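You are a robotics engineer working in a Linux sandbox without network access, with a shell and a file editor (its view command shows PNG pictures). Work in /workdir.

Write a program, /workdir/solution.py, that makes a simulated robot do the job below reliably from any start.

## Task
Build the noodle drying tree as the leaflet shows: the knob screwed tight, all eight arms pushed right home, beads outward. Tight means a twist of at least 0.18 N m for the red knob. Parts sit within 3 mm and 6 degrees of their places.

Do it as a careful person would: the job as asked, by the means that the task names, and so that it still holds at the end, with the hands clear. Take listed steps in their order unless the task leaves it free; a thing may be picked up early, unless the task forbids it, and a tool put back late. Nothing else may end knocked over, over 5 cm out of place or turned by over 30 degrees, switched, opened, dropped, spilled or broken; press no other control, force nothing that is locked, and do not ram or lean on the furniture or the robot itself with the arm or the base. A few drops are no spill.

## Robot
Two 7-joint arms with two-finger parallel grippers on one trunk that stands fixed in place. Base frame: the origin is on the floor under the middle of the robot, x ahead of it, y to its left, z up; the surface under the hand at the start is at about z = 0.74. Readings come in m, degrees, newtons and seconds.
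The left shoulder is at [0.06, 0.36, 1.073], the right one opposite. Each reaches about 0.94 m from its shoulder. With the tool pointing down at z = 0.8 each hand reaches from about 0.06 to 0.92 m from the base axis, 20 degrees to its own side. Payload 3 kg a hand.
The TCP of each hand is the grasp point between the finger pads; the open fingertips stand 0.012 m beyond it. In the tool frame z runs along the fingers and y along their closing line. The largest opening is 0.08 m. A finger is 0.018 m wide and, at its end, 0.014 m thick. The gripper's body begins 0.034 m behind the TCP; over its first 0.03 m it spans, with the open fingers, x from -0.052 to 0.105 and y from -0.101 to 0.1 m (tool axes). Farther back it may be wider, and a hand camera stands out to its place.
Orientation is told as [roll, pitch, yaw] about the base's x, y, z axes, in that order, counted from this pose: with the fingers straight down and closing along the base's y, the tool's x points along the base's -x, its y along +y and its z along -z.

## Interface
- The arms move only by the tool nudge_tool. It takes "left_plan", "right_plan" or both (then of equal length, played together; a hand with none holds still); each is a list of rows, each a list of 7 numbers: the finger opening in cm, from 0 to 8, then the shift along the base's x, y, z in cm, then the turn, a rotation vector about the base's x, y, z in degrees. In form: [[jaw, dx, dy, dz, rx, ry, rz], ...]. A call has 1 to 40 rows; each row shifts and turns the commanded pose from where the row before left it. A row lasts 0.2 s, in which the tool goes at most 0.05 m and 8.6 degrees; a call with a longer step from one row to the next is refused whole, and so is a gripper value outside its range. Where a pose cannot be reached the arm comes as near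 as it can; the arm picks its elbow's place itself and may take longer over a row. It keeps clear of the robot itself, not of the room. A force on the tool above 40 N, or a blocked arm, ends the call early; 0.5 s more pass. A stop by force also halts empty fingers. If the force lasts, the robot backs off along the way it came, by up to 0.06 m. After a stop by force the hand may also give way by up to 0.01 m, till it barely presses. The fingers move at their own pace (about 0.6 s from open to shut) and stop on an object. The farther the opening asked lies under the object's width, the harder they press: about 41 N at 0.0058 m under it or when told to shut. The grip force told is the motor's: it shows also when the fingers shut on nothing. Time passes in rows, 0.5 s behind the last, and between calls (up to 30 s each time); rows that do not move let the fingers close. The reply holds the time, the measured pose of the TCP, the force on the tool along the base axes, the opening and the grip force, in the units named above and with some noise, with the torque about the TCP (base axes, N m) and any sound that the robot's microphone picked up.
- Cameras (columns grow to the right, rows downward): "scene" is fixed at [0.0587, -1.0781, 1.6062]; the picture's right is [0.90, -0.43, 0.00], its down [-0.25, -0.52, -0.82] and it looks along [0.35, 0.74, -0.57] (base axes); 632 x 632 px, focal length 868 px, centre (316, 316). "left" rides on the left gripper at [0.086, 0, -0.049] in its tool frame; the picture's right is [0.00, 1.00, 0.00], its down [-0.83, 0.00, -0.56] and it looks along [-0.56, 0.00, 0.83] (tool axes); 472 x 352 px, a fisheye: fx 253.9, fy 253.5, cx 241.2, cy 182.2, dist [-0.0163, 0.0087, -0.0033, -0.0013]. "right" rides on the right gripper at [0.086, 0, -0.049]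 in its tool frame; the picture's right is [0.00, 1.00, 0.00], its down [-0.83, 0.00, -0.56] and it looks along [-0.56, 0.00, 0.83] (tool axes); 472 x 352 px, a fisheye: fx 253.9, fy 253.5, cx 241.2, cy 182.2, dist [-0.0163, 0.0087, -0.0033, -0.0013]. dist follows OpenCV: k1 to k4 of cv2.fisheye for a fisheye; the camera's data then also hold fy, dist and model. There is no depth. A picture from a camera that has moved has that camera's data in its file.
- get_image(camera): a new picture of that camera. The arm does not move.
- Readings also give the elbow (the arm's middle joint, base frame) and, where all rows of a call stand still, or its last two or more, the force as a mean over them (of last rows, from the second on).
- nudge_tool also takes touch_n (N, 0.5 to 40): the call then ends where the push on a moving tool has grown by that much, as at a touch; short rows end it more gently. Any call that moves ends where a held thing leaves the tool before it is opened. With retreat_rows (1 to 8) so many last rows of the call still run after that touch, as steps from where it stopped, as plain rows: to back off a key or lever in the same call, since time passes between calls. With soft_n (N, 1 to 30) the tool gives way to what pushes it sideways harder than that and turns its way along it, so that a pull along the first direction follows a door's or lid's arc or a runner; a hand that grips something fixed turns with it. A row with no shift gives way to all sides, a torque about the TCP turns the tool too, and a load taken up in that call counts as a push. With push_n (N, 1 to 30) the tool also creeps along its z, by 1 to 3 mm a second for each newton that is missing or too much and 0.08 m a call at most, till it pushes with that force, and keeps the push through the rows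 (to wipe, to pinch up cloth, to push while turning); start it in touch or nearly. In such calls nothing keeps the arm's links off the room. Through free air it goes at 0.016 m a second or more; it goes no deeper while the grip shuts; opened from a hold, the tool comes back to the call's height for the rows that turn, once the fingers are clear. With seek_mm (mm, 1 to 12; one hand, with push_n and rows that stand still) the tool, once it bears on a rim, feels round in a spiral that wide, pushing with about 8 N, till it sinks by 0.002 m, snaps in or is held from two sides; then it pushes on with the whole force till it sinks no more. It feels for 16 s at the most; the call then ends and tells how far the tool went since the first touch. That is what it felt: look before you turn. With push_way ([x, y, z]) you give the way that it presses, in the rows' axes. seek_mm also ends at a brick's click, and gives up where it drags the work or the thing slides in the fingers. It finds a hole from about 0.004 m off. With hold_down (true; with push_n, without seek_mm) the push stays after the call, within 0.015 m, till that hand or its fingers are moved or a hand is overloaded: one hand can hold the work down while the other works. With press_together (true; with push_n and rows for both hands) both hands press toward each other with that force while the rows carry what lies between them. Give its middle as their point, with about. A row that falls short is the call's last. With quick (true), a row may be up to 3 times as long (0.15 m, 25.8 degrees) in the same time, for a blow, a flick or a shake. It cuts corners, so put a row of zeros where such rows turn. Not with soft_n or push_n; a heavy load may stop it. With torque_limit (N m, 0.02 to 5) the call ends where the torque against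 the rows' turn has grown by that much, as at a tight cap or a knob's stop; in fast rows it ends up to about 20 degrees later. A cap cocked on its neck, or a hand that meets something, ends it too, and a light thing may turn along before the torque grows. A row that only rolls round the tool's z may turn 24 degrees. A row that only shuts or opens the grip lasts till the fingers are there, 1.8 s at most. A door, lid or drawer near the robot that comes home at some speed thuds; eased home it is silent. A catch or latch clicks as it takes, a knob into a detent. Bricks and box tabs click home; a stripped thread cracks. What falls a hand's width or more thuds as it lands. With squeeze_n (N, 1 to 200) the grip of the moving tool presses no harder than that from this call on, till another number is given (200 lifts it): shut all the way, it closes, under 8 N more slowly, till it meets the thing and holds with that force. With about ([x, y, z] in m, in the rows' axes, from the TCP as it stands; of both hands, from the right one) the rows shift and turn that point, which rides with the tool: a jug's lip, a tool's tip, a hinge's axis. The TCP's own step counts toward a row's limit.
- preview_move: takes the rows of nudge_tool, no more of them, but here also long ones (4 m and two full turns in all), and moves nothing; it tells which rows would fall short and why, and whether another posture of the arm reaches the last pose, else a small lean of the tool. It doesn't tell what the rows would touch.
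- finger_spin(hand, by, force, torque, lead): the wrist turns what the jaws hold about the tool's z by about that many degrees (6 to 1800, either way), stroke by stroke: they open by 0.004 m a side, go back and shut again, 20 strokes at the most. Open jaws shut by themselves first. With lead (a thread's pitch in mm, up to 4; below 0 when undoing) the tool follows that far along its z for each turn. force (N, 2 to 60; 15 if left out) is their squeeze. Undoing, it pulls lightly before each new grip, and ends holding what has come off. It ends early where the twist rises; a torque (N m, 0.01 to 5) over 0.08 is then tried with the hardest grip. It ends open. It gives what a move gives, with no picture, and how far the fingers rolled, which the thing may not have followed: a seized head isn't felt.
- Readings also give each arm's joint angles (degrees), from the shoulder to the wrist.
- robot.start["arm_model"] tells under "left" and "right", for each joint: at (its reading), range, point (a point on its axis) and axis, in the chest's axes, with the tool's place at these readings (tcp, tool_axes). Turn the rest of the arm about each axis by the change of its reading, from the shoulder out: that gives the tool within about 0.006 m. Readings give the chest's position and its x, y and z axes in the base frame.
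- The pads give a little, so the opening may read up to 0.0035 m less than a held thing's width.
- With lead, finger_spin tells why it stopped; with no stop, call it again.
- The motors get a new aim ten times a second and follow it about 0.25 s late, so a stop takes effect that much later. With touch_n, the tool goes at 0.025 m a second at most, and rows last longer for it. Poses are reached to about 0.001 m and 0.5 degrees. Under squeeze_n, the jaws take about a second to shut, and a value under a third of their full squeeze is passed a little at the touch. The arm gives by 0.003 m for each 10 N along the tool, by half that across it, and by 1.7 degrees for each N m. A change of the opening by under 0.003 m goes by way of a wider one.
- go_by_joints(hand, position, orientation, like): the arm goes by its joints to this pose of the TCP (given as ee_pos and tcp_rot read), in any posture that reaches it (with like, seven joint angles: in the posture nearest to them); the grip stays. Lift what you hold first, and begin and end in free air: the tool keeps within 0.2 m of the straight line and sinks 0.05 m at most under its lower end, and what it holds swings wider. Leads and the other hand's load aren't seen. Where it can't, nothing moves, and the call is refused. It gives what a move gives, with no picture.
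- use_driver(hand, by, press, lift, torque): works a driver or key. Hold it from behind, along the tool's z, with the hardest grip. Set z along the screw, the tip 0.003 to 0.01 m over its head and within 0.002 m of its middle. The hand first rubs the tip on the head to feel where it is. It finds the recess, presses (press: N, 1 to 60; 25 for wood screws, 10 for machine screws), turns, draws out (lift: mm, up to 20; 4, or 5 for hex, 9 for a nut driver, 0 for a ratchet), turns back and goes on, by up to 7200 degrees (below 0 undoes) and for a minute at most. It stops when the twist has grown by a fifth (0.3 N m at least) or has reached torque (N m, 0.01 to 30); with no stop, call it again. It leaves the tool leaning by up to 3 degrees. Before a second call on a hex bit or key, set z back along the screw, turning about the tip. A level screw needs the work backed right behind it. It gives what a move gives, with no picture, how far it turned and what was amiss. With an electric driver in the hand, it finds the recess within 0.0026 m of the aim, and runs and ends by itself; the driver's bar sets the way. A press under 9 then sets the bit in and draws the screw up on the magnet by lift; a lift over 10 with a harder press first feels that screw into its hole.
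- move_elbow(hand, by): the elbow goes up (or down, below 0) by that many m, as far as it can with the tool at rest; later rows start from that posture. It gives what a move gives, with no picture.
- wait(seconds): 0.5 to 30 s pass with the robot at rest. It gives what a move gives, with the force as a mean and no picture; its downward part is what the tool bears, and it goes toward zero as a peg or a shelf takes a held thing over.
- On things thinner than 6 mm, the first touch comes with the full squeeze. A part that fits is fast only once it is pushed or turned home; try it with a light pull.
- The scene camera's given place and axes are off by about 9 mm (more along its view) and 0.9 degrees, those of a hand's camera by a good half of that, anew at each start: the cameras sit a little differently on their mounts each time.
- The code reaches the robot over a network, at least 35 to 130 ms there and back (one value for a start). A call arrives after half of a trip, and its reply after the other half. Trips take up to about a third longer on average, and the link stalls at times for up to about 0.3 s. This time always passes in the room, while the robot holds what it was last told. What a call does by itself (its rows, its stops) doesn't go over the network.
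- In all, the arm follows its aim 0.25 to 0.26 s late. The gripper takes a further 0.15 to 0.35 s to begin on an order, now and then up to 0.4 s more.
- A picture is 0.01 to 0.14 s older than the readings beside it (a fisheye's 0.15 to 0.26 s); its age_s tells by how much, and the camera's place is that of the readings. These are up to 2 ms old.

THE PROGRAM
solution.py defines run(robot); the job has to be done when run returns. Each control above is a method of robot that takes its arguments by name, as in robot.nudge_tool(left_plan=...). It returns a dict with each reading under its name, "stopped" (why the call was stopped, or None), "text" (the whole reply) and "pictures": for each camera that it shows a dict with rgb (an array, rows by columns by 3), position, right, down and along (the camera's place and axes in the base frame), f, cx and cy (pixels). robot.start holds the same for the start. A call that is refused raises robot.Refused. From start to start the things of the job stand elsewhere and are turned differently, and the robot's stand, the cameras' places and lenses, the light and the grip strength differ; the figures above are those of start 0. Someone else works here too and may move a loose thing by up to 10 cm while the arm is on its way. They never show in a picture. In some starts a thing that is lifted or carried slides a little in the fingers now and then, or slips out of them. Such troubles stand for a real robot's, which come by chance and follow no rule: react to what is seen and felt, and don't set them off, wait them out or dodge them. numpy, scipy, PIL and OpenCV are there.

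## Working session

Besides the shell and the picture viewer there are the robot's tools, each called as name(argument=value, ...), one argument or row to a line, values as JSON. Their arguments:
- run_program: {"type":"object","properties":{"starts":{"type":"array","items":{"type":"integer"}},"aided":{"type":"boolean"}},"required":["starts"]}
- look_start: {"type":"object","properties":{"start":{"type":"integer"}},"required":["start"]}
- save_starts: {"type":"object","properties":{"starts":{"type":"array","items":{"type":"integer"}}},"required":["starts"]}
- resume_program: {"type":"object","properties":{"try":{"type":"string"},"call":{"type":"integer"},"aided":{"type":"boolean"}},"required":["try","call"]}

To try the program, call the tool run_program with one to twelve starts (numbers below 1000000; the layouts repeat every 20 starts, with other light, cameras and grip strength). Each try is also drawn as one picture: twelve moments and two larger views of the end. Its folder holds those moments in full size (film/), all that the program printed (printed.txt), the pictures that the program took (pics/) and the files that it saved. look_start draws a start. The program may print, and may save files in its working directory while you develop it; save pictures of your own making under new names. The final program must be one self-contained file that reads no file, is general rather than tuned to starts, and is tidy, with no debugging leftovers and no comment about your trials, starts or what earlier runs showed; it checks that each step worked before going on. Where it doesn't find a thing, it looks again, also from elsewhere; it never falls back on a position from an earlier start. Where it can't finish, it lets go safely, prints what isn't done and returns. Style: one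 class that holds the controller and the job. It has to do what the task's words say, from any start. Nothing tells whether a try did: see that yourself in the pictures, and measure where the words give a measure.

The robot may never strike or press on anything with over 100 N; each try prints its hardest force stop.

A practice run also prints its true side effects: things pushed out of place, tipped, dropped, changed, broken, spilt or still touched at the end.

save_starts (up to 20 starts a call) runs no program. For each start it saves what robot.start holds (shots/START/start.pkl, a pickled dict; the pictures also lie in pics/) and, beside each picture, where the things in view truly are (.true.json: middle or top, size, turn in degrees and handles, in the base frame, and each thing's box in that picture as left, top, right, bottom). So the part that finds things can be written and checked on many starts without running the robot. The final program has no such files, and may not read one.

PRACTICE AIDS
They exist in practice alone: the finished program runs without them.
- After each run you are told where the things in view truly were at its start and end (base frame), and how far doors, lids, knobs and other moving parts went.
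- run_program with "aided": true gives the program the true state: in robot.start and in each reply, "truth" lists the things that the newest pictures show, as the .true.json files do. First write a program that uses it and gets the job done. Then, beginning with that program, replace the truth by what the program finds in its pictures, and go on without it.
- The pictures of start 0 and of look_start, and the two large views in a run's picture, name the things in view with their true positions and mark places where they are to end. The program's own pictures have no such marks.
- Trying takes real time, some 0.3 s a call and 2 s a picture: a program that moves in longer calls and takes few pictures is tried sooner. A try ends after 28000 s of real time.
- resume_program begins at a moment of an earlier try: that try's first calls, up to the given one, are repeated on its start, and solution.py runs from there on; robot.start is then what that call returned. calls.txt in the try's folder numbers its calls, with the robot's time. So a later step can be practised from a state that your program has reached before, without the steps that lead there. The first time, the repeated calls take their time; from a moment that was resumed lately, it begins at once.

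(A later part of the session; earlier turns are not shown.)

```bash
cd /workdir; cat src/c_class.py
```

```text
# ---------------------------------------------------------------- ways to hold the parts

OPENING = {"post": 0.05, "hub": 0.06, "knob": 0.056, "arm": 0.022}
HELD_WIDTH = {"post": 0.0236, "hub": 0.033, "knob": 0.031, "arm": 0.009}
ARM_ROLLS = np.array([0, 12, -12, 25, -25, 40, -40, 55, -55, 70, -70])
PADS = move(0, 0, 0.004)
ENTRY = {"post": SOCKET_TOP - SOCKET_FLOOR, "hub": POST_LENGTH - POST_SHOULDER, "knob": THREAD_TRAVEL + 0.002,
         "arm": HUB_RADIUS - HOLE_BOTTOM}
# How far a part is expected to sit off its grip: mm along and degrees about the tool's axes.
PLAY = {"post": (2, 0.5, 2, 0.3, 3, 0.3), "hub": (0.5, 0.3, 2, 0.2, 1, 5), "knob": (0.1, 0.1, 3, 0.1, 0.1, 0.1),
        "arm": (2, 0.5, 2, 0.5, 3, 0.5)}
STANDOFF = 0.014
TIGHT = 0.26


def side_grip(station, pitch, roll=0, flipped=False):
    """The tool's pose in the frame of a lying post or arm; the camera faces the part's first end unless flipped."""
    return (move(0, 0, station) @ yawed(roll) @ inv(LYING) @ turn(0, pitch, 0) @ yawed(180 * flipped)
            @ DOWN @ inv(PADS))


def top_grip(height, yaw, lean):
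    return move(0, 0, height) @ yawed(yaw) @ turn(0, lean, 0) @ DOWN @ inv(PADS)


# Each entry is (dislike, grip).
GRIPS = {
    "post": [(abs(pitch - 22) / 15 + abs(station - 0.11) * 20 + 3 * flipped, side_grip(station, pitch, 0, flipped))
             for station in (0.11, 0.14) for pitch in (22, 12, 0, -12) for flipped in (False, True)],
    "hub": [(abs(lean) / 8, top_grip(0.036, yaw, lean)) for yaw in range(0, 360, 15) for lean in (0, 10, -10, 20, -20)],
    "knob": [(abs(lean) / 4, top_grip(0.019, yaw, lean)) for yaw in range(0, 360, 15) for lean in (0, 12, -12, 24, -24)],
    "arm": [(dislike, side_grip(station, pitch, 0, flipped)) for dislike, station, pitch, flipped in (
        (0, 0.08, 20, False), (0.3, 0.08, 30, False), (0.8, 0.08, 42, False), (0.4, 0.07, 13, False),
        (4, 0.08, 12, True), (4, 0.08, 0, True), (4, 0.088, -14, True), (4.5, 0.09, -24, True))],
}


class TreeBuilder:
    """Drives the robot through the job. A RuntimeError marks a step that has to be tried again."""

    def __init__(self, robot):
        self.robot = robot
        self.state = dict(robot.start)
        chest = move(self.state["chest position"])
        chest[:3, :3] = np.array(self.state["chest axes"]).T
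        self.arms = {hand: arm_from_model(self.state["arm_model"][hand], chest) for hand in HANDS}
        self.aim = {hand: self.tool(hand) for hand in HANDS}
        self.opening = {hand: min(0.08, self.state[hand + "_grip_width"]) for hand in HANDS}
        self.mount = {hand: CAMERA_MOUNT for hand in HANDS}
        self.balance = {hand: np.ones(3, np.float32) for hand in HANDS}
        self.load = {hand: None for hand in HANDS}
        self.table = 0.74
        self.scenery = np.empty((0, 4))
        self.loose = {kind: [] for kind in OPENING}
        self.foot = None
        self.post = None
        self.fitted = []
        self.tight = False
        self.filled = set()
        self.tried = Counter()

    # ------------------------------------------------------------ readings and plain moves

    def note(self, reply):
        self.state.update(reply)
        return reply

    def tool(self, hand):
        pose = move(self.state[hand + "_ee_pos"])
        pose[:3, :3] = Rotation.from_euler("xyz", self.state[hand + "_tcp_rot"], degrees=True).as_matrix()
        return pose @ DOWN

    def joints(self, hand):
        return np.array(self.state[hand + "_joint angles"], float)

    def play(self, hand, poses, **options):
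        """Sends the tool through the poses, one a row; returns why it stopped early, if it did."""
        poses = np.array([self.aim[hand], *poses])
        turns = rotvec(poses[1:, :3, :3] @ np.swapaxes(poses[:-1, :3, :3], 1, 2))
        rows = np.c_[np.full(len(turns), 100 * self.opening[hand]), 100 * np.diff(poses[:, :3, 3], axis=0), turns]
        for first in range(0, len(rows), 40):
            reply = self.note(self.robot.nudge_tool(**{hand + "_plan": rows[first:first + 40].tolist()}, **options))
            self.aim[hand] = self.tool(hand) if reply["stopped"] else poses[1:][first:first + 40][-1]
            self.check_load(hand)
            if reply["stopped"]:
                return reply["stopped"]
        return None

    def line(self, hand, goal, step=0.02, **options):
        return self.play(hand, rows_to(self.aim[hand], goal, step), **options)

    def shift(self, hand, offset, step=0.015, **options):
        return self.line(hand, move(offset) @ self.aim[hand], step, **options)

    def settle(self, hand, goal):
        """Goes to a pose close by and takes out what error the readings still show."""
        if self.line(hand, goal, 0.005, touch_n=6):
            return
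        for _ in range(3):
            tool = self.tool(hand)
            offset, twist = goal[:3, 3] - tool[:3, 3], rotvec(goal @ inv(tool))
            if norm(offset) > 0.012 or norm(twist) > 3:
                raise RuntimeError("the arm does not get to where it is sent")
            if norm(offset) < 0.0009 and norm(twist) < 0.5:
                break
            self.aim[hand] = move(-0.7 * offset) @ goal @ turn(-0.7 * twist @ goal[:3, :3])
            self.line(hand, goal)

    def set_opening(self, hand, opening):
        self.opening[hand] = opening
        self.play(hand, [self.aim[hand]] * 4)

    def check_load(self, hand):
        load = self.load[hand]
        if load and self.state[hand + "_grip_width"] < 0.4 * HELD_WIDTH[load.kind]:
            self.load[hand] = None
            raise RuntimeError(f"the {load.kind} slipped out of the fingers")

    # ------------------------------------------------------------ choosing poses and routes

    def hub(self):
        return self.post @ SEATS["hub"]

    def tree_balls(self, holes):
        balls = [np.empty((0, 4))] if self.foot is None else [bulk("foot", self.foot)]
        balls += [bulk(kind, self.post @ SEATS[kind]) for kind in self.fitted]
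        return np.concatenate(balls + [bulk("arm", self.hub() @ hole_pose(k)) for k in holes])

    def obstacles(self, holes=None, without=()):
        """Balls round all that the hand must keep clear of, leaving out the given kinds of loose part."""
        balls = [self.scenery, self.tree_balls(self.filled if holes is None else holes)]
        balls += [bulk(kind, pose) for kind, poses in self.loose.items() if kind not in without for pose in poses]
        for arm in self.arms.values():
            balls.append(np.c_[arm.points[0] + np.outer(np.arange(-0.3, 0.11, 0.08), UP), np.full(6, 0.075)])
        return np.concatenate(balls)

    def crowding(self, tools, links, opening, balls, load=None):
        """Cost of hand, wrist and load coming near the balls."""
        spots = np.concatenate([tools[:, :3, 3], links[0].reshape(-1, 3)])
        low, high = spots.min(0) - 0.17, spots.max(0) + 0.17
        balls = balls[((balls[:, :3] > low) & (balls[:, :3] < high)).all(1)]
        if not len(balls):
            return np.zeros(len(tools))
        cost = (squeeze(box_gaps(tools, PALM_BOXES, balls).min(1), 0.016)
                + squeeze(box_gaps(tools, finger_boxes(opening), balls).min(1), 0.006)
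                + squeeze(ball_gaps(*links, balls).min(1), 0.025))
        if load:
            held = bulk(load.kind, load.pose)
            cost += squeeze(ball_gaps(apply(tools, held[:, :3]), held[:, 3], balls).min(1), 0.008)
        return cost

    def effort(self, hand, tools, opening, balls, solved=None, load=None):
        """Cost of each tool pose for reach, joint limits and clearance, and the wrist's balls there."""
        arm = self.arms[hand]
        joints, miss = solved or posture_for(arm, tools)
        centres, radii = link_balls(arm, joints)
        headroom = np.minimum(lowest(tools, PALM_BOXES), (centres[..., 2] - radii).min(1)) - self.table
        cost = strain(arm, joints, miss) + squeeze(headroom, 0.035)
        hopeful = cost < 100
        if hopeful.any():
            cost[hopeful] += self.crowding(tools[hopeful], (centres[hopeful], radii), opening, balls, load)
        return cost, (centres, radii)

    def worst_effort(self, hand, tools, offsets, opening, balls):
        """The largest cost of each tool pose when it is also shifted by each of the offsets."""
        stacked = np.concatenate([move(offset) @ tools for offset in offsets])
        return self.effort(hand, stacked, opening, balls)[0].reshape(len(offsets), -1).max(0)

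    def route_costs(self, hand, routes):
        """Follows each route as the arm will, and rates its worst rows."""
        length = max(map(len, routes))
        poses = np.array([np.concatenate([route, route[[-1] * (length - len(route))]]) for route in routes])
        joints, track = np.tile(self.joints(hand), (len(routes), 1)), []
        for row in range(length):
            joints, miss = inverse(self.arms[hand], poses[:, row], joints, 2)
            track.append(np.c_[joints, miss])
        real = np.arange(length) < np.array([len(route) for route in routes])[:, None]
        tools, track, load = poses[real], np.stack(track, 1)[real], self.load[hand]
        opening = HELD_WIDTH[load.kind] if load else self.opening[hand]
        cost = self.effort(hand, tools, opening, self.obstacles(), (track[:, :7], track[:, 7]), load)[0]
        bottom = lowest(tools, finger_boxes(opening))
        if load:
            held = bulk(load.kind, load.pose)
            bottom = np.minimum(bottom, (apply(tools, held[:, :3])[..., 2] - held[:, 3]).min(1))
        costs = np.zeros(real.shape)
        costs[real] = cost + squeeze(bottom - self.table - 0.02, 0.02)
        from_start = norm(poses[..., :3, 3] - self.aim[hand][:3, 3], axis=-1)
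        unavoidable = costs[:, 0].min() * np.clip(1.5 - from_start / 0.06, 0, 1)
        costs = np.maximum(0, costs - unavoidable)
        return costs.max(1), 0.5 * costs.max(1) + 0.15 * costs.sum(1) + 0.015 * real.sum(1)

    def routes(self, hand, goal, effort):
        """Rows that lead to the goal: straight, by way of a greater height, or also sloping and round about."""
        start, shoulder = self.aim[hand], self.arms[hand].points[0]

        def exits(pose, height):
            ways = [UP]
            if effort > 1:
                ways += [UP + 0.6 * unit((shoulder - pose[:3, 3]) * [1, 1, 0])]
                ways += [-pose[:3, 2]] * int(0.35 < -pose[2, 2] < 0.99)
            rise = max(0, height - pose[2, 3])
            return [move(way * rise / way[2]) @ pose for way in (ways if rise > 0.01 else ways[:1])]

        found = []
        for height in self.table + np.array([0.13, 0.21, 0.29, 0.35, 0.42] if effort else [0.0]):
            for first, last, way_round in itertools.product(exits(start, height), exits(goal, height), (0, 1, -1)):
                if abs(twist_between(first, last) + 360 * way_round) > 320:
                    continue
                across = rows_to(first, last, 0.04, way_round)
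                bows = [np.zeros(3)] + [shoulder + [0.42, 0, 0] - across[len(across) // 2, :3, 3]] * (effort > 2)
                for bow in bows:
                    bowed = across.copy()
                    bowed[:-1, :2, 3] += 0.5 * np.outer(np.sin(np.linspace(0, np.pi, len(across))[1:]), bow[:2])
                    found.append(evened([start, *rows_to(start, first, 0.03), *bowed, *rows_to(last, goal, 0.03)]))
        return found

    def travel(self, hand, goal, making_room=True):
        """Takes the hand to the goal through free air."""
        if making_room:
            self.park(HANDS[hand == "left"])
        options = []
        for effort in range(4):
            routes = self.routes(hand, goal, effort)
            options += zip(*self.route_costs(hand, routes), routes)
            worst, cost, route = min(options, key=lambda option: option[1])
            if worst < (0.5, 2, 8, 0)[effort]:
                break
        if worst > 28:
            raise RuntimeError("no free way for the arm")
        stopped = self.play(hand, [*route, goal])
        if stopped or norm(self.tool(hand)[:3, 3] - goal[:3, 3]) > 0.015:
            raise RuntimeError(f"the {hand} arm was held up on its way ({stopped or 'fell short'})")

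    def park(self, hand):
        """Takes the hand up and aside, and untwists the arm there."""
        arm = self.arms[hand]
        side = np.sign(arm.points[0, 1])
        place = move(arm.points[0, 0] + 0.3, arm.points[0, 1] + 0.14 * side, self.table + 0.4)
        if norm(self.aim[hand][:3, 3] - place[:3, 3]) < 0.02:
            return
        goal = place @ DOWN
        self.travel(hand, goal, making_room=False)
        if not self.load[hand] and abs(self.joints(hand)[2]) > 20:
            posture = posture_for(arm, goal[None])[0][0]
            self.note(self.robot.go_by_joints(hand=hand, position=goal[:3, 3].tolist(), orientation=[0.0, 0.0, 0.0],
                                              like=posture.tolist()))
            self.aim[hand] = goal

    # ------------------------------------------------------------ seeing

    def picture(self, hand):
        """A white-balanced picture from the hand's camera, taken once the hand stands still."""
        for _ in range(4):
            before = self.tool(hand)
            self.note(self.robot.wait(seconds=0.5))
            if norm(self.tool(hand)[:3, 3] - before[:3, 3]) < 0.0004:
                break
        self.check_load(hand)
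        shot = self.robot.get_image(camera=hand)["pictures"][hand]
        lens = SimpleNamespace(focal=np.array([shot["f"], shot["fy"]]), centre=np.array([shot["cx"], shot["cy"]]),
                               dist=np.array(shot["dist"]))
        rgb = np.asarray(shot["rgb"], np.float32)
        table = (rgb[..., 2] > 1.2 * rgb[..., 0]) & (rgb[..., 2] > 1.08 * rgb[..., 1]) & (rgb.sum(2) > 100)
        if table.mean() > 0.08:
            self.balance[hand] = (TABLE_COLOUR / np.median(rgb[table], 0)).astype(np.float32)
        rgb = rgb * self.balance[hand]
        clear = clear_pixels(lens, rgb.shape[:2], self.mount[hand], self.state[hand + "_grip_width"])
        return SimpleNamespace(hand=hand, tool=self.tool(hand), lens=lens, rgb=rgb, tints=tints(rgb), clear=clear,
                               well_clear=cv2.erode(clear, np.ones((19, 19))))

    def camera(self, view):
        return view.tool @ self.mount[view.hand]

    def free_hands(self):
        return [hand for hand in HANDS if not self.load[hand]]

    def look(self, target, distance, pitch=25, roll=0, aside=0, earlier=(), hands=None, variety=0):
        """Takes a picture of the target with the hand and heading that are easiest and differ from earlier views."""
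        sight = distance * (turn(8, aside, 0) @ move(UP))[:3, 3]
        leans = [(0, pitch, roll), (1.5, pitch - 15, roll / 2), (3, 0, 0), (4, -15, 0)]
        options = []
        for hand in hands or self.free_hands():
            tools = np.array([move(target) @ yawed(yaw) @ turn(lean_x, lean_y, 0) @ DOWN
                              for _, lean_y, lean_x in leans for yaw in range(0, 360, 15)])
            tools = tools @ move(-apply(self.mount[hand], sight))
            cost = self.worst_effort(hand, tools, [0 * UP, -0.015 * UP], 0.08, self.obstacles())
            cost += np.repeat([dislike for dislike, _, _ in leans], 24)
            cost += norm(rotvec(tools @ inv(self.aim[hand])), axis=1) / 150
            cost += 2 * norm(tools[:, :3, 3] - self.aim[hand][:3, 3], axis=1)
            for view in earlier:
                cost += 5 * np.exp(-norm((tools @ self.mount[hand] - self.camera(view))[:, :3, 3], axis=1) / 0.05)
                cost += variety * np.exp(-norm(rotvec(tools @ inv(view.tool)), axis=1) / 60)
            options.append((cost.min(), hand, tools[cost.argmin()]))
        _, hand, tool = min(options, key=lambda option: option[0])
        self.opening[hand] = 0.08
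        self.travel(hand, tool)
        return self.picture(hand)

    def survey(self, round_no=0):
        """Pictures of the whole table from high up; later rounds look from other places."""
        views = []
        for hand in self.free_hands():
            side = np.sign(self.arms[hand].points[0, 1])
            self.opening[hand] = 0.08
            stations = [[(0.42, 0.33, 20, 0), (0.64, 0.22, 10, 0)],
                        [(0.4, 0.12, 25, -20), (0.6, 0.45, 12, 0), (0.6, -0.05, 8, -25)]][round_no % 2]
            for x, y, pitch, yaw in stations:
                self.travel(hand, move(x, side * y, self.table + 0.37) @ yawed(side * yaw) @ turn(0, pitch, 0) @ DOWN)
                views.append(self.picture(hand))
        return views

    def candidates(self, kind, views):
        xs, ys = np.arange(0.1, 1.2, 0.003), np.arange(-0.8, 0.8, 0.003)
        maps = seen_from_above(views, [self.camera(view) for view in views], xs, ys, self.table + 0.02)
        maps["on table"] = ndimage.binary_dilation(table_area(maps["table"]), iterations=5)
        return match_pattern(kind, maps, xs, ys, self.table)

    def map_scenery(self, views):
        """Keeps as obstacles all standing things that are not parts of the tree."""
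        balls = standing_things(views, [self.camera(view) for view in views], self.table)
        parts = np.concatenate([self.tree_balls(()), *(bulk(kind, pose) for kind, poses in self.loose.items()
                                                       for pose in poses)])
        gaps = (norm(balls[:, None, :2] - parts[:, :2], axis=2) - parts[:, 3]).min(1, initial=1)
        self.scenery = balls[gaps > 0.03]

    def refine(self, kind, pose, views, spread, reaches=(10, 5, 2.5, 2), shape=None):
        """Fits a standing or lying part; spread is (sideways mm, height mm, tilt and heading degrees)."""
        sideways, height, tilt, yaw = spread
        middle = move(apply(pose, BULK[kind][:, :3].mean(0)))

        def placed(values):
            return middle @ nudged(values) @ inv(middle) @ pose

        fit = fit_outline(shape or SHAPES[kind], views, lambda values, view: inv(self.camera(view)) @ placed(values),
                          [sideways, sideways, height, tilt, tilt, yaw], reaches)
        fit.pose = placed(fit.values)
        return fit

    def square_up(self, kind, pose, views):
        """Turns a round part about its axis until its square hole fits the pictures."""
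        fits = [self.refine(kind, pose @ yawed(yaw), views, (0.3, 0.1, 0.1, 15), (4, 3, 2)) for yaw in range(0, 90, 15)]
        square = 2 if kind == "foot" else 1
        return max(fits, key=lambda fit: fit.support + np.nan_to_num(fit.shares[square])).pose

    def levelled(self, kind, pose):
        """The part's usual resting pose at this place, or None if it does not rest that way."""
        resting, middle = PATTERNS[kind][0], BULK[kind][:, :3].mean(0)
        centre = apply(pose, middle)
        level = yawed(twist_between(resting, pose)) @ resting
        level[:3, 3] += np.r_[centre[:2], self.table] - apply(level, middle) * [1, 1, 0]
        return level if norm(apply(level, middle) - centre) < 0.004 and level[:3, 2] @ pose[:3, 2] > 0.995 else None

    def confirm(self, kind, pose, views):
        """The exact pose of a part that seems to lie at pose, or None if the close views do not show it there."""
        pose = self.refine(kind, pose, views, (8, 8, 3, 4), (14, 8, 4), SHAPES[kind][:1 + (kind == "arm")]).pose
        level = self.levelled(kind, pose)
        pose, play = (pose, 3) if level is None else (level, 0.1)
        if kind in ("foot", "hub"):
            pose = self.square_up(kind, pose, views)
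        fit = self.refine(kind, pose, views, (3, play, play, 10), (4, 2.5, 2))
        return fit.pose if fit.support > 0.5 and not (kind == "arm" and fit.shares[1] < 0.25) else None

    def pick_out(self, kind, count, views):
        """Takes close looks at the likeliest places in the views until count parts are confirmed."""
        found, looked = [], []
        places = [apply(pose, BULK[kind][:, :3].mean(0)) for _, pose in self.candidates(kind, views)[:count + 4]]
        for target in places:
            if len(found) >= count or any(norm(target - place) < 0.07 for place in looked):
                continue
            if kind == "arm":
                target = np.mean([place for place in places if norm(place - target) < 0.125], 0)
            looked.append(target)
            distance = 0.17 if kind in ("hub", "knob") else 0.22
            close = [self.look(target, distance)]
            close.append(self.look(target, distance, 5, earlier=close, hands=[close[0].hand]))
            for score, pose in self.candidates(kind, close[:1])[:count + 2]:
                if score > 0.3 and norm(apply(pose, BULK[kind][:, :3].mean(0)) - target) < 0.13:
                    pose = self.confirm(kind, pose, close)
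                    if pose is not None and all(norm((pose - other)[:3, 3]) > 0.009 for other in found):
                        found.append(pose)
        return found

    def search(self, kind, count=1):
        """Looks over the table afresh, from ever other places, until count parts of this kind are found."""
        found = []
        for round_no in range(3):
            views = self.survey(round_no)
            found = max(found, self.pick_out(kind, count, views), key=len)
            if len(found) >= count or (found and round_no):
                return found, views
        raise RuntimeError(f"no {kind} is to be seen on the table")

    def locate(self, kind, count=1):
        if not self.loose[kind]:
            self.loose[kind], views = self.search(kind, count)
            self.map_scenery(views)
        return self.loose[kind]

    def calibrate(self, foot):
        """Finds how the hands' cameras really sit, and the foot's exact pose, from many views of the foot."""
        views = []
        for hand in HANDS[::-1]:
            own = []
            for distance, pitch, roll, aside in ((0.33, 20, 0, 30), (0.2, 35, 0, 0), (0.21, 20, 28, -12),
                                                 (0.2, -5, 0, 0), (0.21, 20, -28, 12), (0.33, 20, 0, -30)):
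                own.append(self.look(foot[:3, 3] + 0.03 * UP, distance, pitch, roll, aside, own, [hand], variety=3))
            views += own
        for shape, size, reaches in ((SHAPES["foot"][:1], 1, (25, 14, 7, 4)), (SHAPES["foot"], 0.5, (4, 2.5, 2, 2))):
            def mounted(values, hand):
                return self.mount[hand] @ nudged(values[6:] if hand == "left" else values)

            def standing(values):
                return move(values[12:15] / 1000) @ foot @ yawed(values[15])

            fit = fit_outline(shape, views,
                              lambda values, view: inv(view.tool @ mounted(values, view.hand)) @ standing(values),
                              size * np.array([8, 8, 8, 1, 1, 1] * 2 + [15, 15, 10, 5]), reaches)
            self.mount = {hand: mounted(fit.values, hand) for hand in HANDS}
            foot = standing(fit.values)
            if size == 1:
                foot = self.square_up("foot", foot, views[1::3])
        if fit.support < 0.6:
            raise RuntimeError("the views of the foot do not agree")
        self.table = foot[2, 3]
        self.place_foot(foot)
        return views

    def place_foot(self, foot):
        self.foot, self.post = foot, foot @ move(0, 0, SOCKET_FLOOR)

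    def take_stock(self):
        """Finds the foot, calibrates the cameras on it, and finds all other parts."""
        self.foot, views = None, []
        for round_no in range(3):
            views += self.survey(round_no)
            feet = self.candidates("foot", views)
            if feet and feet[0][0] > 0.6:
                break
        if not feet:
            raise RuntimeError("the foot is not to be seen")
        self.foot = feet[0][1]
        for kind in self.loose:
            self.loose[kind] = [pose for _, pose in self.candidates(kind, views)[:8 if kind == "arm" else 1]]
        self.map_scenery(views)
        views += self.calibrate(self.foot)
        for kind in ("knob", "hub", "arm", "post"):
            self.loose[kind] = self.pick_out(kind, 8 if kind == "arm" else 1, views)
        self.map_scenery(views)
```

```bash
cd /workdir; cat src/d_job.py
```

```text
    # ------------------------------------------------------------ checking the tree and the load

    def see_foot(self, views):
        fit = self.refine("foot", self.foot, views, (1, 0.1, 0.05, 1), (8, 4, 2))
        if fit.support > 0.45 and not self.fitted:
            self.place_foot(fit.pose)
        return fit.support > 0.45

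    def see_fitted(self, kind, views):
        """Fits the post, or the hub on it, with the lean that the socket allows; tells whether it is there."""
        fit = fit_outline(FITTED_SHAPES[kind], views,
                          lambda values, view: inv(self.camera(view)) @ self.post @ nudged(values) @ SEATS[kind],
                          (0.2, 0.2, 0.15, 1, 1, 3 if kind == "post" else 0.01), (22, 12, 6, 3, 2))
        post = self.post @ nudged(fit.values)
        if fit.support < 0.4 or post[2, 2] < np.cos(np.radians(4)):
            return False
        if kind == "hub":
            turned, weight = sum((bore_offset(view, inv(self.camera(view)) @ post @ SEATS["hub"], hole)
                                  for view in views for hole in range(8) if hole not in self.filled), np.zeros(2))
            post = post @ yawed(turned / (weight + 0.003))
        self.post = post
        return True

    def see_knob(self, views):
        """How far the knob stands above its seat, or None if it is not on the post."""
        seat = self.post @ SEATS["knob"]
        fit = self.refine("knob", seat @ move(0, 0, THREAD_TRAVEL / 2), views, (0.7, 4, 2, 1))
        return (inv(seat) @ fit.pose)[2, 3] if fit.support > 0.5 else None

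    def see_arm(self, hole, views):
        """The pose of the arm in this hole, or None if there is none."""
        fits = []
        for out in (0, 0.008, 0.016):
            start = self.hub() @ hole_pose(hole) @ move(0, 0, out) @ turn(0, 2, 0)
            fit = fit_outline(FITTED_SHAPES["arm"], views,
                              lambda values, view: inv(self.camera(view)) @ start @ nudged(values),
                              (0.5, 0.5, 5, 3, 2, 0.1), (14, 7, 3, 2))
            fits.append((fit.shares[0] + np.nan_to_num(fit.shares[1]) - 10 * out, fit.shares[0], start @ nudged(fit.values)))
        _, share, pose = max(fits, key=lambda fit: fit[0])
        return pose if share > 0.45 else None

    def tree_views(self):
        target, views = apply(self.hub(), HOLE_HEIGHT * UP), []
        for distance, pitch in [(0.21, -8), (0.21, -8)] + [(0.25, 20), (0.24, 5)] * bool(self.filled):
            views.append(self.look(target, distance, pitch, earlier=views, hands=views and [views[0].hand], variety=3))
        return views

    def review(self):
        """Looks at the tree and notes which parts really are on it; returns the arms' poses by hole."""
        views = self.tree_views()
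        if not self.see_foot(views):
            turned = self.search("foot")[0][0]
            change = turned @ yawed(90 * round(twist_between(turned, self.foot) / 90)) @ inv(self.foot)
            self.foot, self.post = change @ self.foot, change @ self.post
            views = self.tree_views()
        self.fitted = (["post", "hub"] if self.see_fitted("hub", views) else
                       ["post"] if self.see_fitted("post", views) else [])
        height = self.see_knob(views) if "hub" in self.fitted else None
        self.fitted += ["knob"] * (height is not None)
        self.tight = self.tight and height is not None and height < 0.003
        arms = {hole: self.see_arm(hole, views) for hole in range(8) if self.tight}
        self.filled = {hole for hole, pose in arms.items() if pose is not None}
        return {hole: arms[hole] for hole in self.filled}

    def measure_load(self, view):
        """Finds how the part really sits between the fingers, where it may have slid or swung."""
        load = self.load[view.hand]

        def slid(values):
            return PADS @ nudged(values) @ inv(PADS)

        def fit_from(start, reaches):
            fit = fit_outline(HELD_SHAPES[load.kind], [view],
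                              lambda values, _: inv(self.mount[view.hand]) @ slid(values) @ start,
                              PLAY[load.kind], reaches)
            fit.pose = slid(fit.values) @ start
            return fit

        best = fit_from(load.pose, (8, 4, 2.5, 2))
        if best.support < 0.5:
            starts = itertools.product((-9, 0, 9), (-4, 0, 4), (-24, -12, 0, 12, 24))
            fits = [fit_from(slid([x, 0, z, 0, swing, 0]) @ load.pose, (16, 8, 4, 2)) for x, z, swing in starts]
            other = max(fits, key=lambda fit: fit.support)
            best = other if other.support > best.support + 0.08 else best
        if best.support < 0.4:
            raise RuntimeError(f"the {load.kind} does not sit in the fingers as it should")
        load.pose = best.pose

    # ------------------------------------------------------------ picking up and putting on

    def grasp(self, hand, kind, pose, grip, approach):
        """Comes the last bit along the approach and shuts the fingers on the part."""
        tool = pose @ grip
        tool[2, 3] += max(0, self.table + 0.002 - lowest(tool[None], finger_boxes(OPENING[kind]))[0])
        self.settle(hand, move(0.028 * approach) @ tool)
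        if not self.shift(hand, -0.028 * approach, 0.004, touch_n=5):
            self.set_opening(hand, 0)
            if abs(self.state[hand + "_grip_width"] - HELD_WIDTH[kind]) < 0.003:
                offset = (inv(self.tool(hand)) @ pose @ grip)[:3, 3] * [1, 0, 1]
                self.load[hand] = SimpleNamespace(kind=kind, pose=move(offset) @ inv(grip), home=pose)
                return
        self.release(hand, kind, approach)
        raise RuntimeError(f"the fingers did not close on the {kind}")

    def release(self, hand, kind, away):
        self.load[hand] = None
        self.set_opening(hand, OPENING[kind])
        self.shift(hand, 0.05 * away, 0.01)

    def fetch(self, hand, kind, number, grip, roll=0):
        """Picks up a loose part, after a last look that it still lies where it was seen."""
        pose = self.loose[kind][number] @ yawed(roll)
        self.opening[hand] = OPENING[kind]
        self.travel(hand, move(0.06 * UP) @ pose @ grip)
        fit = self.refine(kind, pose, [self.picture(hand)], (2, 0.2, 0.1, 2), (8, 4, 2.5, 2))
        others, self.loose[kind] = self.loose[kind][:number] + self.loose[kind][number + 1:], []
        if fit.support < 0.45:
            raise RuntimeError(f"the {kind} no longer lies where it was")
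        self.grasp(hand, kind, fit.pose, grip, UP)
        self.loose[kind] = others
        self.shift(hand, 0.04 * UP, 0.008)

    def put_back(self, hand):
        load = self.load[hand]
        self.travel(hand, move(0.05 * UP) @ load.home @ inv(load.pose))
        self.shift(hand, -0.053 * UP, 0.003, touch_n=3)
        self.loose[load.kind] = []
        self.release(hand, load.kind, UP)

    def line_up(self, hand, seat, height):
        """Brings the load before its seat on the tree, by way of a look from higher up, and aims it by sight."""
        load = self.load[hand]
        before = seat @ move(0, 0, ENTRY[load.kind] + STANDOFF)
        self.travel(hand, move(height * UP) @ self.post @ before @ inv(load.pose))
        for high in (True, False):
            if not high and self.line(hand, self.post @ before @ inv(load.pose), 0.005, touch_n=5):
                self.shift(hand, height * UP)
                raise RuntimeError(f"the {load.kind} touched something before its seat")
            view = self.picture(hand)
            self.measure_load(view)
            view = masked(view, self.camera(view), bulk(load.kind, view.tool @ load.pose))
            known = self.post
            if self.fitted and not self.see_fitted(self.fitted[:2][-1], [view]):
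                raise RuntimeError("the tree is not where it was")
            if load.kind != "arm":
                self.post = known
            seated = self.post @ seat @ inv(load.pose)
            if self.effort(hand, seated[None], HELD_WIDTH[load.kind], self.obstacles())[0][0] > 28:
                raise RuntimeError(f"the {load.kind} sits too far askew in the fingers")

    def shortfall(self, hand, seat):
        return (inv(self.post @ seat) @ self.tool(hand) @ self.load[hand].pose)[2, 3]

    def push_in(self, hand, seat, enough, beyond, force, check=lambda: True):
        """Pushes the load along its axis till it bears; where it catches on a rim, it tries a little aside."""
        load, target = self.load[hand], self.post @ seat
        gap, axis = ENTRY[load.kind] + STANDOFF / 2, target[:3, 2]
        twists = [(0, 0, 3), (0, 0, -3), (0, 0, 6), (0, 0, -6)] * (load.kind in ("post", "hub"))
        for x, y, twist in [(0, 0, 0), *twists[:2], (2, 0, 0), (-2, 0, 0), (0, 2, 0), (0, -2, 0), *twists[2:]]:
            self.settle(hand, target @ nudged([x, y, 1000 * gap, 0, 0, twist]) @ inv(load.pose))
            bears = self.shift(hand, -(self.shortfall(hand, seat) + beyond) * axis, 0.0013, touch_n=force)
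            short = self.shortfall(hand, seat)
            if bears and short < enough and check():
                return
            self.shift(hand, (gap - short) * axis, 0.004)
            if not bears:
                break
        self.shift(hand, STANDOFF * axis)
        raise RuntimeError(f"the {load.kind} does not go onto its seat")

    def feel_socket(self, hand):
        """Tells by a light push to the side whether walls are round the post's lower end."""
        self.shift(hand, 0.002 * UP)
        start = self.tool(hand)
        walled = self.shift(hand, 0.006 * start[:3, 1], 0.0004, touch_n=2)
        self.line(hand, start)
        return bool(walled)

    def weigh(self, hand):
        return -self.note(self.robot.wait(seconds=1.5))[hand + "_mean force"][2]

    def feel_thread(self, hand, own_weight):
        """Tells by a light pull whether the knob has caught the thread, for then the post comes along."""
        self.shift(hand, 0.0045 * UP, 0.002)
        caught = self.weigh(hand) > own_weight + 0.8
        self.shift(hand, -0.006 * UP, 0.001, touch_n=4)
        return caught

    def choose_grip(self, kind, pose):
        """The hand, grip and seat with which the part is easiest both to pick up and to put on."""
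        dislikes, grips = (np.array(column) for column in zip(*GRIPS[kind]))
        balls, options = self.obstacles(without=[kind]), []
        for hand in HANDS:
            pick = dislikes + self.worst_effort(hand, pose @ grips, [0 * UP, 0.06 * UP], OPENING[kind], balls)
            for quarter in range(4):
                seat = SEATS[kind] @ yawed(90 * quarter)
                tools = self.post @ seat @ grips
                rise = ENTRY[kind] + STANDOFF + 0.03
                cost = pick + self.worst_effort(hand, tools, [0 * UP, rise * UP], OPENING[kind], balls)
                cost += norm(rotvec(tools @ inv(pose @ grips)), axis=1) / 120 + 2 * self.tried[kind, hand, quarter]
                options.append((cost.min(), hand, quarter, grips[cost.argmin()], seat))
        cost, hand, quarter, grip, seat = min(options, key=lambda option: option[0])
        self.tried[kind, hand, quarter] += 1
        return hand, grip, seat

    def carry_on(self, kind):
        """Fetches the post, the hub or the knob and lowers it onto its seat; returns the hand that holds it."""
        hand, grip, seat = self.choose_grip(kind, self.locate(kind)[0])
        self.fetch(hand, kind, 0, grip)
        self.line_up(hand, seat, 0.03)
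        if kind == "post":
            self.push_in(hand, seat, 0.015, 0.015, 7, lambda: self.feel_socket(hand))
        elif kind == "hub":
            self.push_in(hand, seat, 0.005, 0.008, 7)
        else:
            self.push_in(hand, seat, 0.012, 0.002, 3, functools.partial(self.feel_thread, hand, self.weigh(hand)))
        self.fitted.append(kind)
        return hand

    # ------------------------------------------------------------ the steps of the leaflet

    def fit_upright(self, kind):
        hand = self.carry_on(kind)
        self.release(hand, kind, -self.aim[hand][:3, 2])
        self.review()
        if kind not in self.fitted:
            raise RuntimeError(f"the {kind} did not stay in place")

    def reach_for_knob(self):
        """Puts open fingers round the knob on the post, straight from above; returns the hand."""
        tools = np.array([self.post @ SEATS["knob"] @ top_grip(0.019 + THREAD_TRAVEL / 2, yaw, 0)
                          for yaw in range(0, 360, 15)])
        costs = {hand: self.worst_effort(hand, tools, [0 * UP, 0.06 * UP], OPENING["knob"], self.obstacles())
                 for hand in HANDS}
        hand = min(HANDS, key=lambda hand: costs[hand].mean())
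        tool = tools[costs[hand].argmin()]
        self.opening[hand] = OPENING["knob"]
        self.travel(hand, move(0.05 * UP) @ tool)
        self.settle(hand, move(0.05 * UP) @ tool)
        if self.shift(hand, -0.05 * UP, 0.005, touch_n=5):
            self.shift(hand, 0.05 * UP)
            raise RuntimeError("the fingers do not get round the knob")
        return hand

    def fit_knob(self):
        hand = None
        if "knob" not in self.fitted:
            hand = self.carry_on("knob")
            self.load[hand] = None
            if self.aim[hand][2, 2] > -0.998:
                self.release(hand, "knob", UP)
                hand = None
        hand = hand or self.reach_for_knob()
        self.tight = self.screw_down(hand)
        self.release(hand, "knob", UP)
        self.review()
        if not self.tight:
            raise RuntimeError("the knob is not tight on its seat")

    def screw_down(self, hand):
        """Spins the knob down, then turns it slowly with a firm grip; tells whether the twist rose to TIGHT."""
        centre = self.aim[hand][:2, 3]
        for _ in range(5):
            reply = self.note(self.robot.finger_spin(hand=hand, by=720, force=20, torque=0.8 * TIGHT, lead=1.0))
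            tool = self.aim[hand] = self.tool(hand)
            self.opening[hand] = self.state[hand + "_grip_width"]
            if self.opening[hand] < HELD_WIDTH["knob"] - 0.005:
                break
            self.line(hand, move(*centre, tool[2, 3]) @ yawed(twist_between(DOWN, tool)) @ DOWN)
            if reply["stopped"]:
                self.set_opening(hand, 0)
                start = self.aim[hand]
                stopped = self.play(hand, [start @ yawed(0.6 * row) for row in range(1, 41)], torque_limit=TIGHT)
                if "torque" in (stopped or ""):
                    return True
        return False

    def arm_costs(self, hand, poses, rolls, way):
        """Costs by pose, grip and roll of holding an arm there: alone, and added by an arm in each hole."""
        grips = np.array([[yawed(roll) @ grip for roll in rolls] for _, grip in GRIPS["arm"]])
        seated, drawn = ((np.array(poses) @ move(0, 0, out))[:, None, None] @ grips for out in (0, way))
        tools = np.array([seated, move(0.07 * UP) @ drawn] + [drawn, seated @ move(-0.05 * UP)] * (way > 0))
        shape, tools = tools.shape[:4], tools.reshape(-1, 4, 4)
        alone, links = self.effort(hand, tools, OPENING["arm"], self.obstacles(holes=(), without=["arm"]))
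        beside = [self.crowding(tools, links, OPENING["arm"], bulk("arm", self.hub() @ hole_pose(k))) for k in range(8)]
        return alone.reshape(shape).max(0) + abs(rolls) / 40, np.reshape(beside, (8, *shape)).max(1)

    def plan_arm(self, rods):
        """Plans all arms that are left, the first four side by side, and returns how to fit the next one."""
        empty = [hole for hole in range(8) if hole not in self.filled]
        seats = [self.hub() @ hole_pose(hole) for hole in empty]
        picks = [self.arm_costs(hand, rods, ARM_ROLLS[:3], 0) for hand in HANDS]
        puts = [self.arm_costs(hand, seats, ARM_ROLLS, ENTRY["arm"] + STANDOFF) for hand in HANDS]
        dislikes = np.array([[[dislike + 2 * self.tried[hand, hole, number] for number, (dislike, _) in
                               enumerate(GRIPS["arm"])] for hole in empty] for hand in HANDS])

        def given(tables, filled):
            return np.array([alone + beside[list(filled)].sum(0) for alone, beside in tables])

        @functools.cache
        def totals(filled):
            """Costs by hole, rod, hand and grip."""
            pick, put = given(picks, filled).min(-1), given(puts, filled).min(-1) + dislikes
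            return put.transpose(1, 0, 2)[:, None] + pick.transpose(1, 0, 2)

        halves = [{(first + k) % 8 for k in range(4)} for first in range(8)]
        halves = [half for half in halves if half >= self.filled or half <= self.filled] or [self.filled]
        plans = []
        for half in halves:
            early, late = (itertools.permutations(hole for hole in empty if (hole in half) == inside)
                           for inside in (True, False))
            for order in {(first + last)[:len(rods)] for first, last in itertools.product(early, late)}:
                costs = np.array([totals(frozenset(self.filled.union(order[:step])))[empty.index(hole)].min((1, 2))
                                  for step, hole in enumerate(order)])
                steps, chosen = linear_sum_assignment(costs)
                plans.append((costs[steps, chosen].sum(), order[0], chosen[0]))
        _, hole, rod = min(plans)
        costs = totals(frozenset(self.filled))[empty.index(hole), rod]
        side, number = np.unravel_index(costs.argmin(), costs.shape)
        self.tried[HANDS[side], hole, number] += 1
        return SimpleNamespace(hand=HANDS[side], hole=hole, rod=rod, grip=GRIPS["arm"][number][1], cost=costs.min(),
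                               pick_roll=ARM_ROLLS[given(picks, self.filled)[side, rod, number].argmin()],
                               put_roll=ARM_ROLLS[given(puts, self.filled)[side, empty.index(hole), number].argmin()])

    def press_home(self, hand, hole, seat):
        """Presses an arm that is in its hole right home and lets go. The tree leans away under the push, so the
        depth is checked by sight, and the hand lets the tree come nearly back before it opens."""
        self.filled.add(hole)
        at_rest = self.post
        for force in (4.5, 5.5, None):
            if not self.see_fitted("hub", [self.picture(hand)]):
                break
            short = self.shortfall(hand, seat)
            if short < 0.001 or not force:
                break
            self.line(hand, self.post @ seat @ move(0, 0, short) @ inv(self.load[hand].pose))
            self.shift(hand, -(short + 0.01) * (self.post @ seat)[:3, 2], 0.001, touch_n=force)
        self.post = at_rest
        self.shift(hand, max(0, -0.002 - self.shortfall(hand, seat)) * (self.post @ seat)[:3, 2], 0.001)
        self.release(hand, "arm", -self.aim[hand][:3, 2])
        views = [self.picture(hand)]
        if not self.see_fitted("hub", views) or self.see_arm(hole, views) is None:
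            raise RuntimeError("the arm did not stay in its hole")

    def fit_arm(self):
        plan = self.plan_arm(self.locate("arm", 8 - len(self.filled)))
        seat = SEATS["hub"] @ hole_pose(plan.hole) @ yawed(plan.put_roll)
        self.fetch(plan.hand, "arm", plan.rod, plan.grip, plan.pick_roll)
        self.line_up(plan.hand, seat, 0.075)
        self.push_in(plan.hand, seat, 0.01, 0.02, 3.5)
        self.press_home(plan.hand, plan.hole, seat)
```

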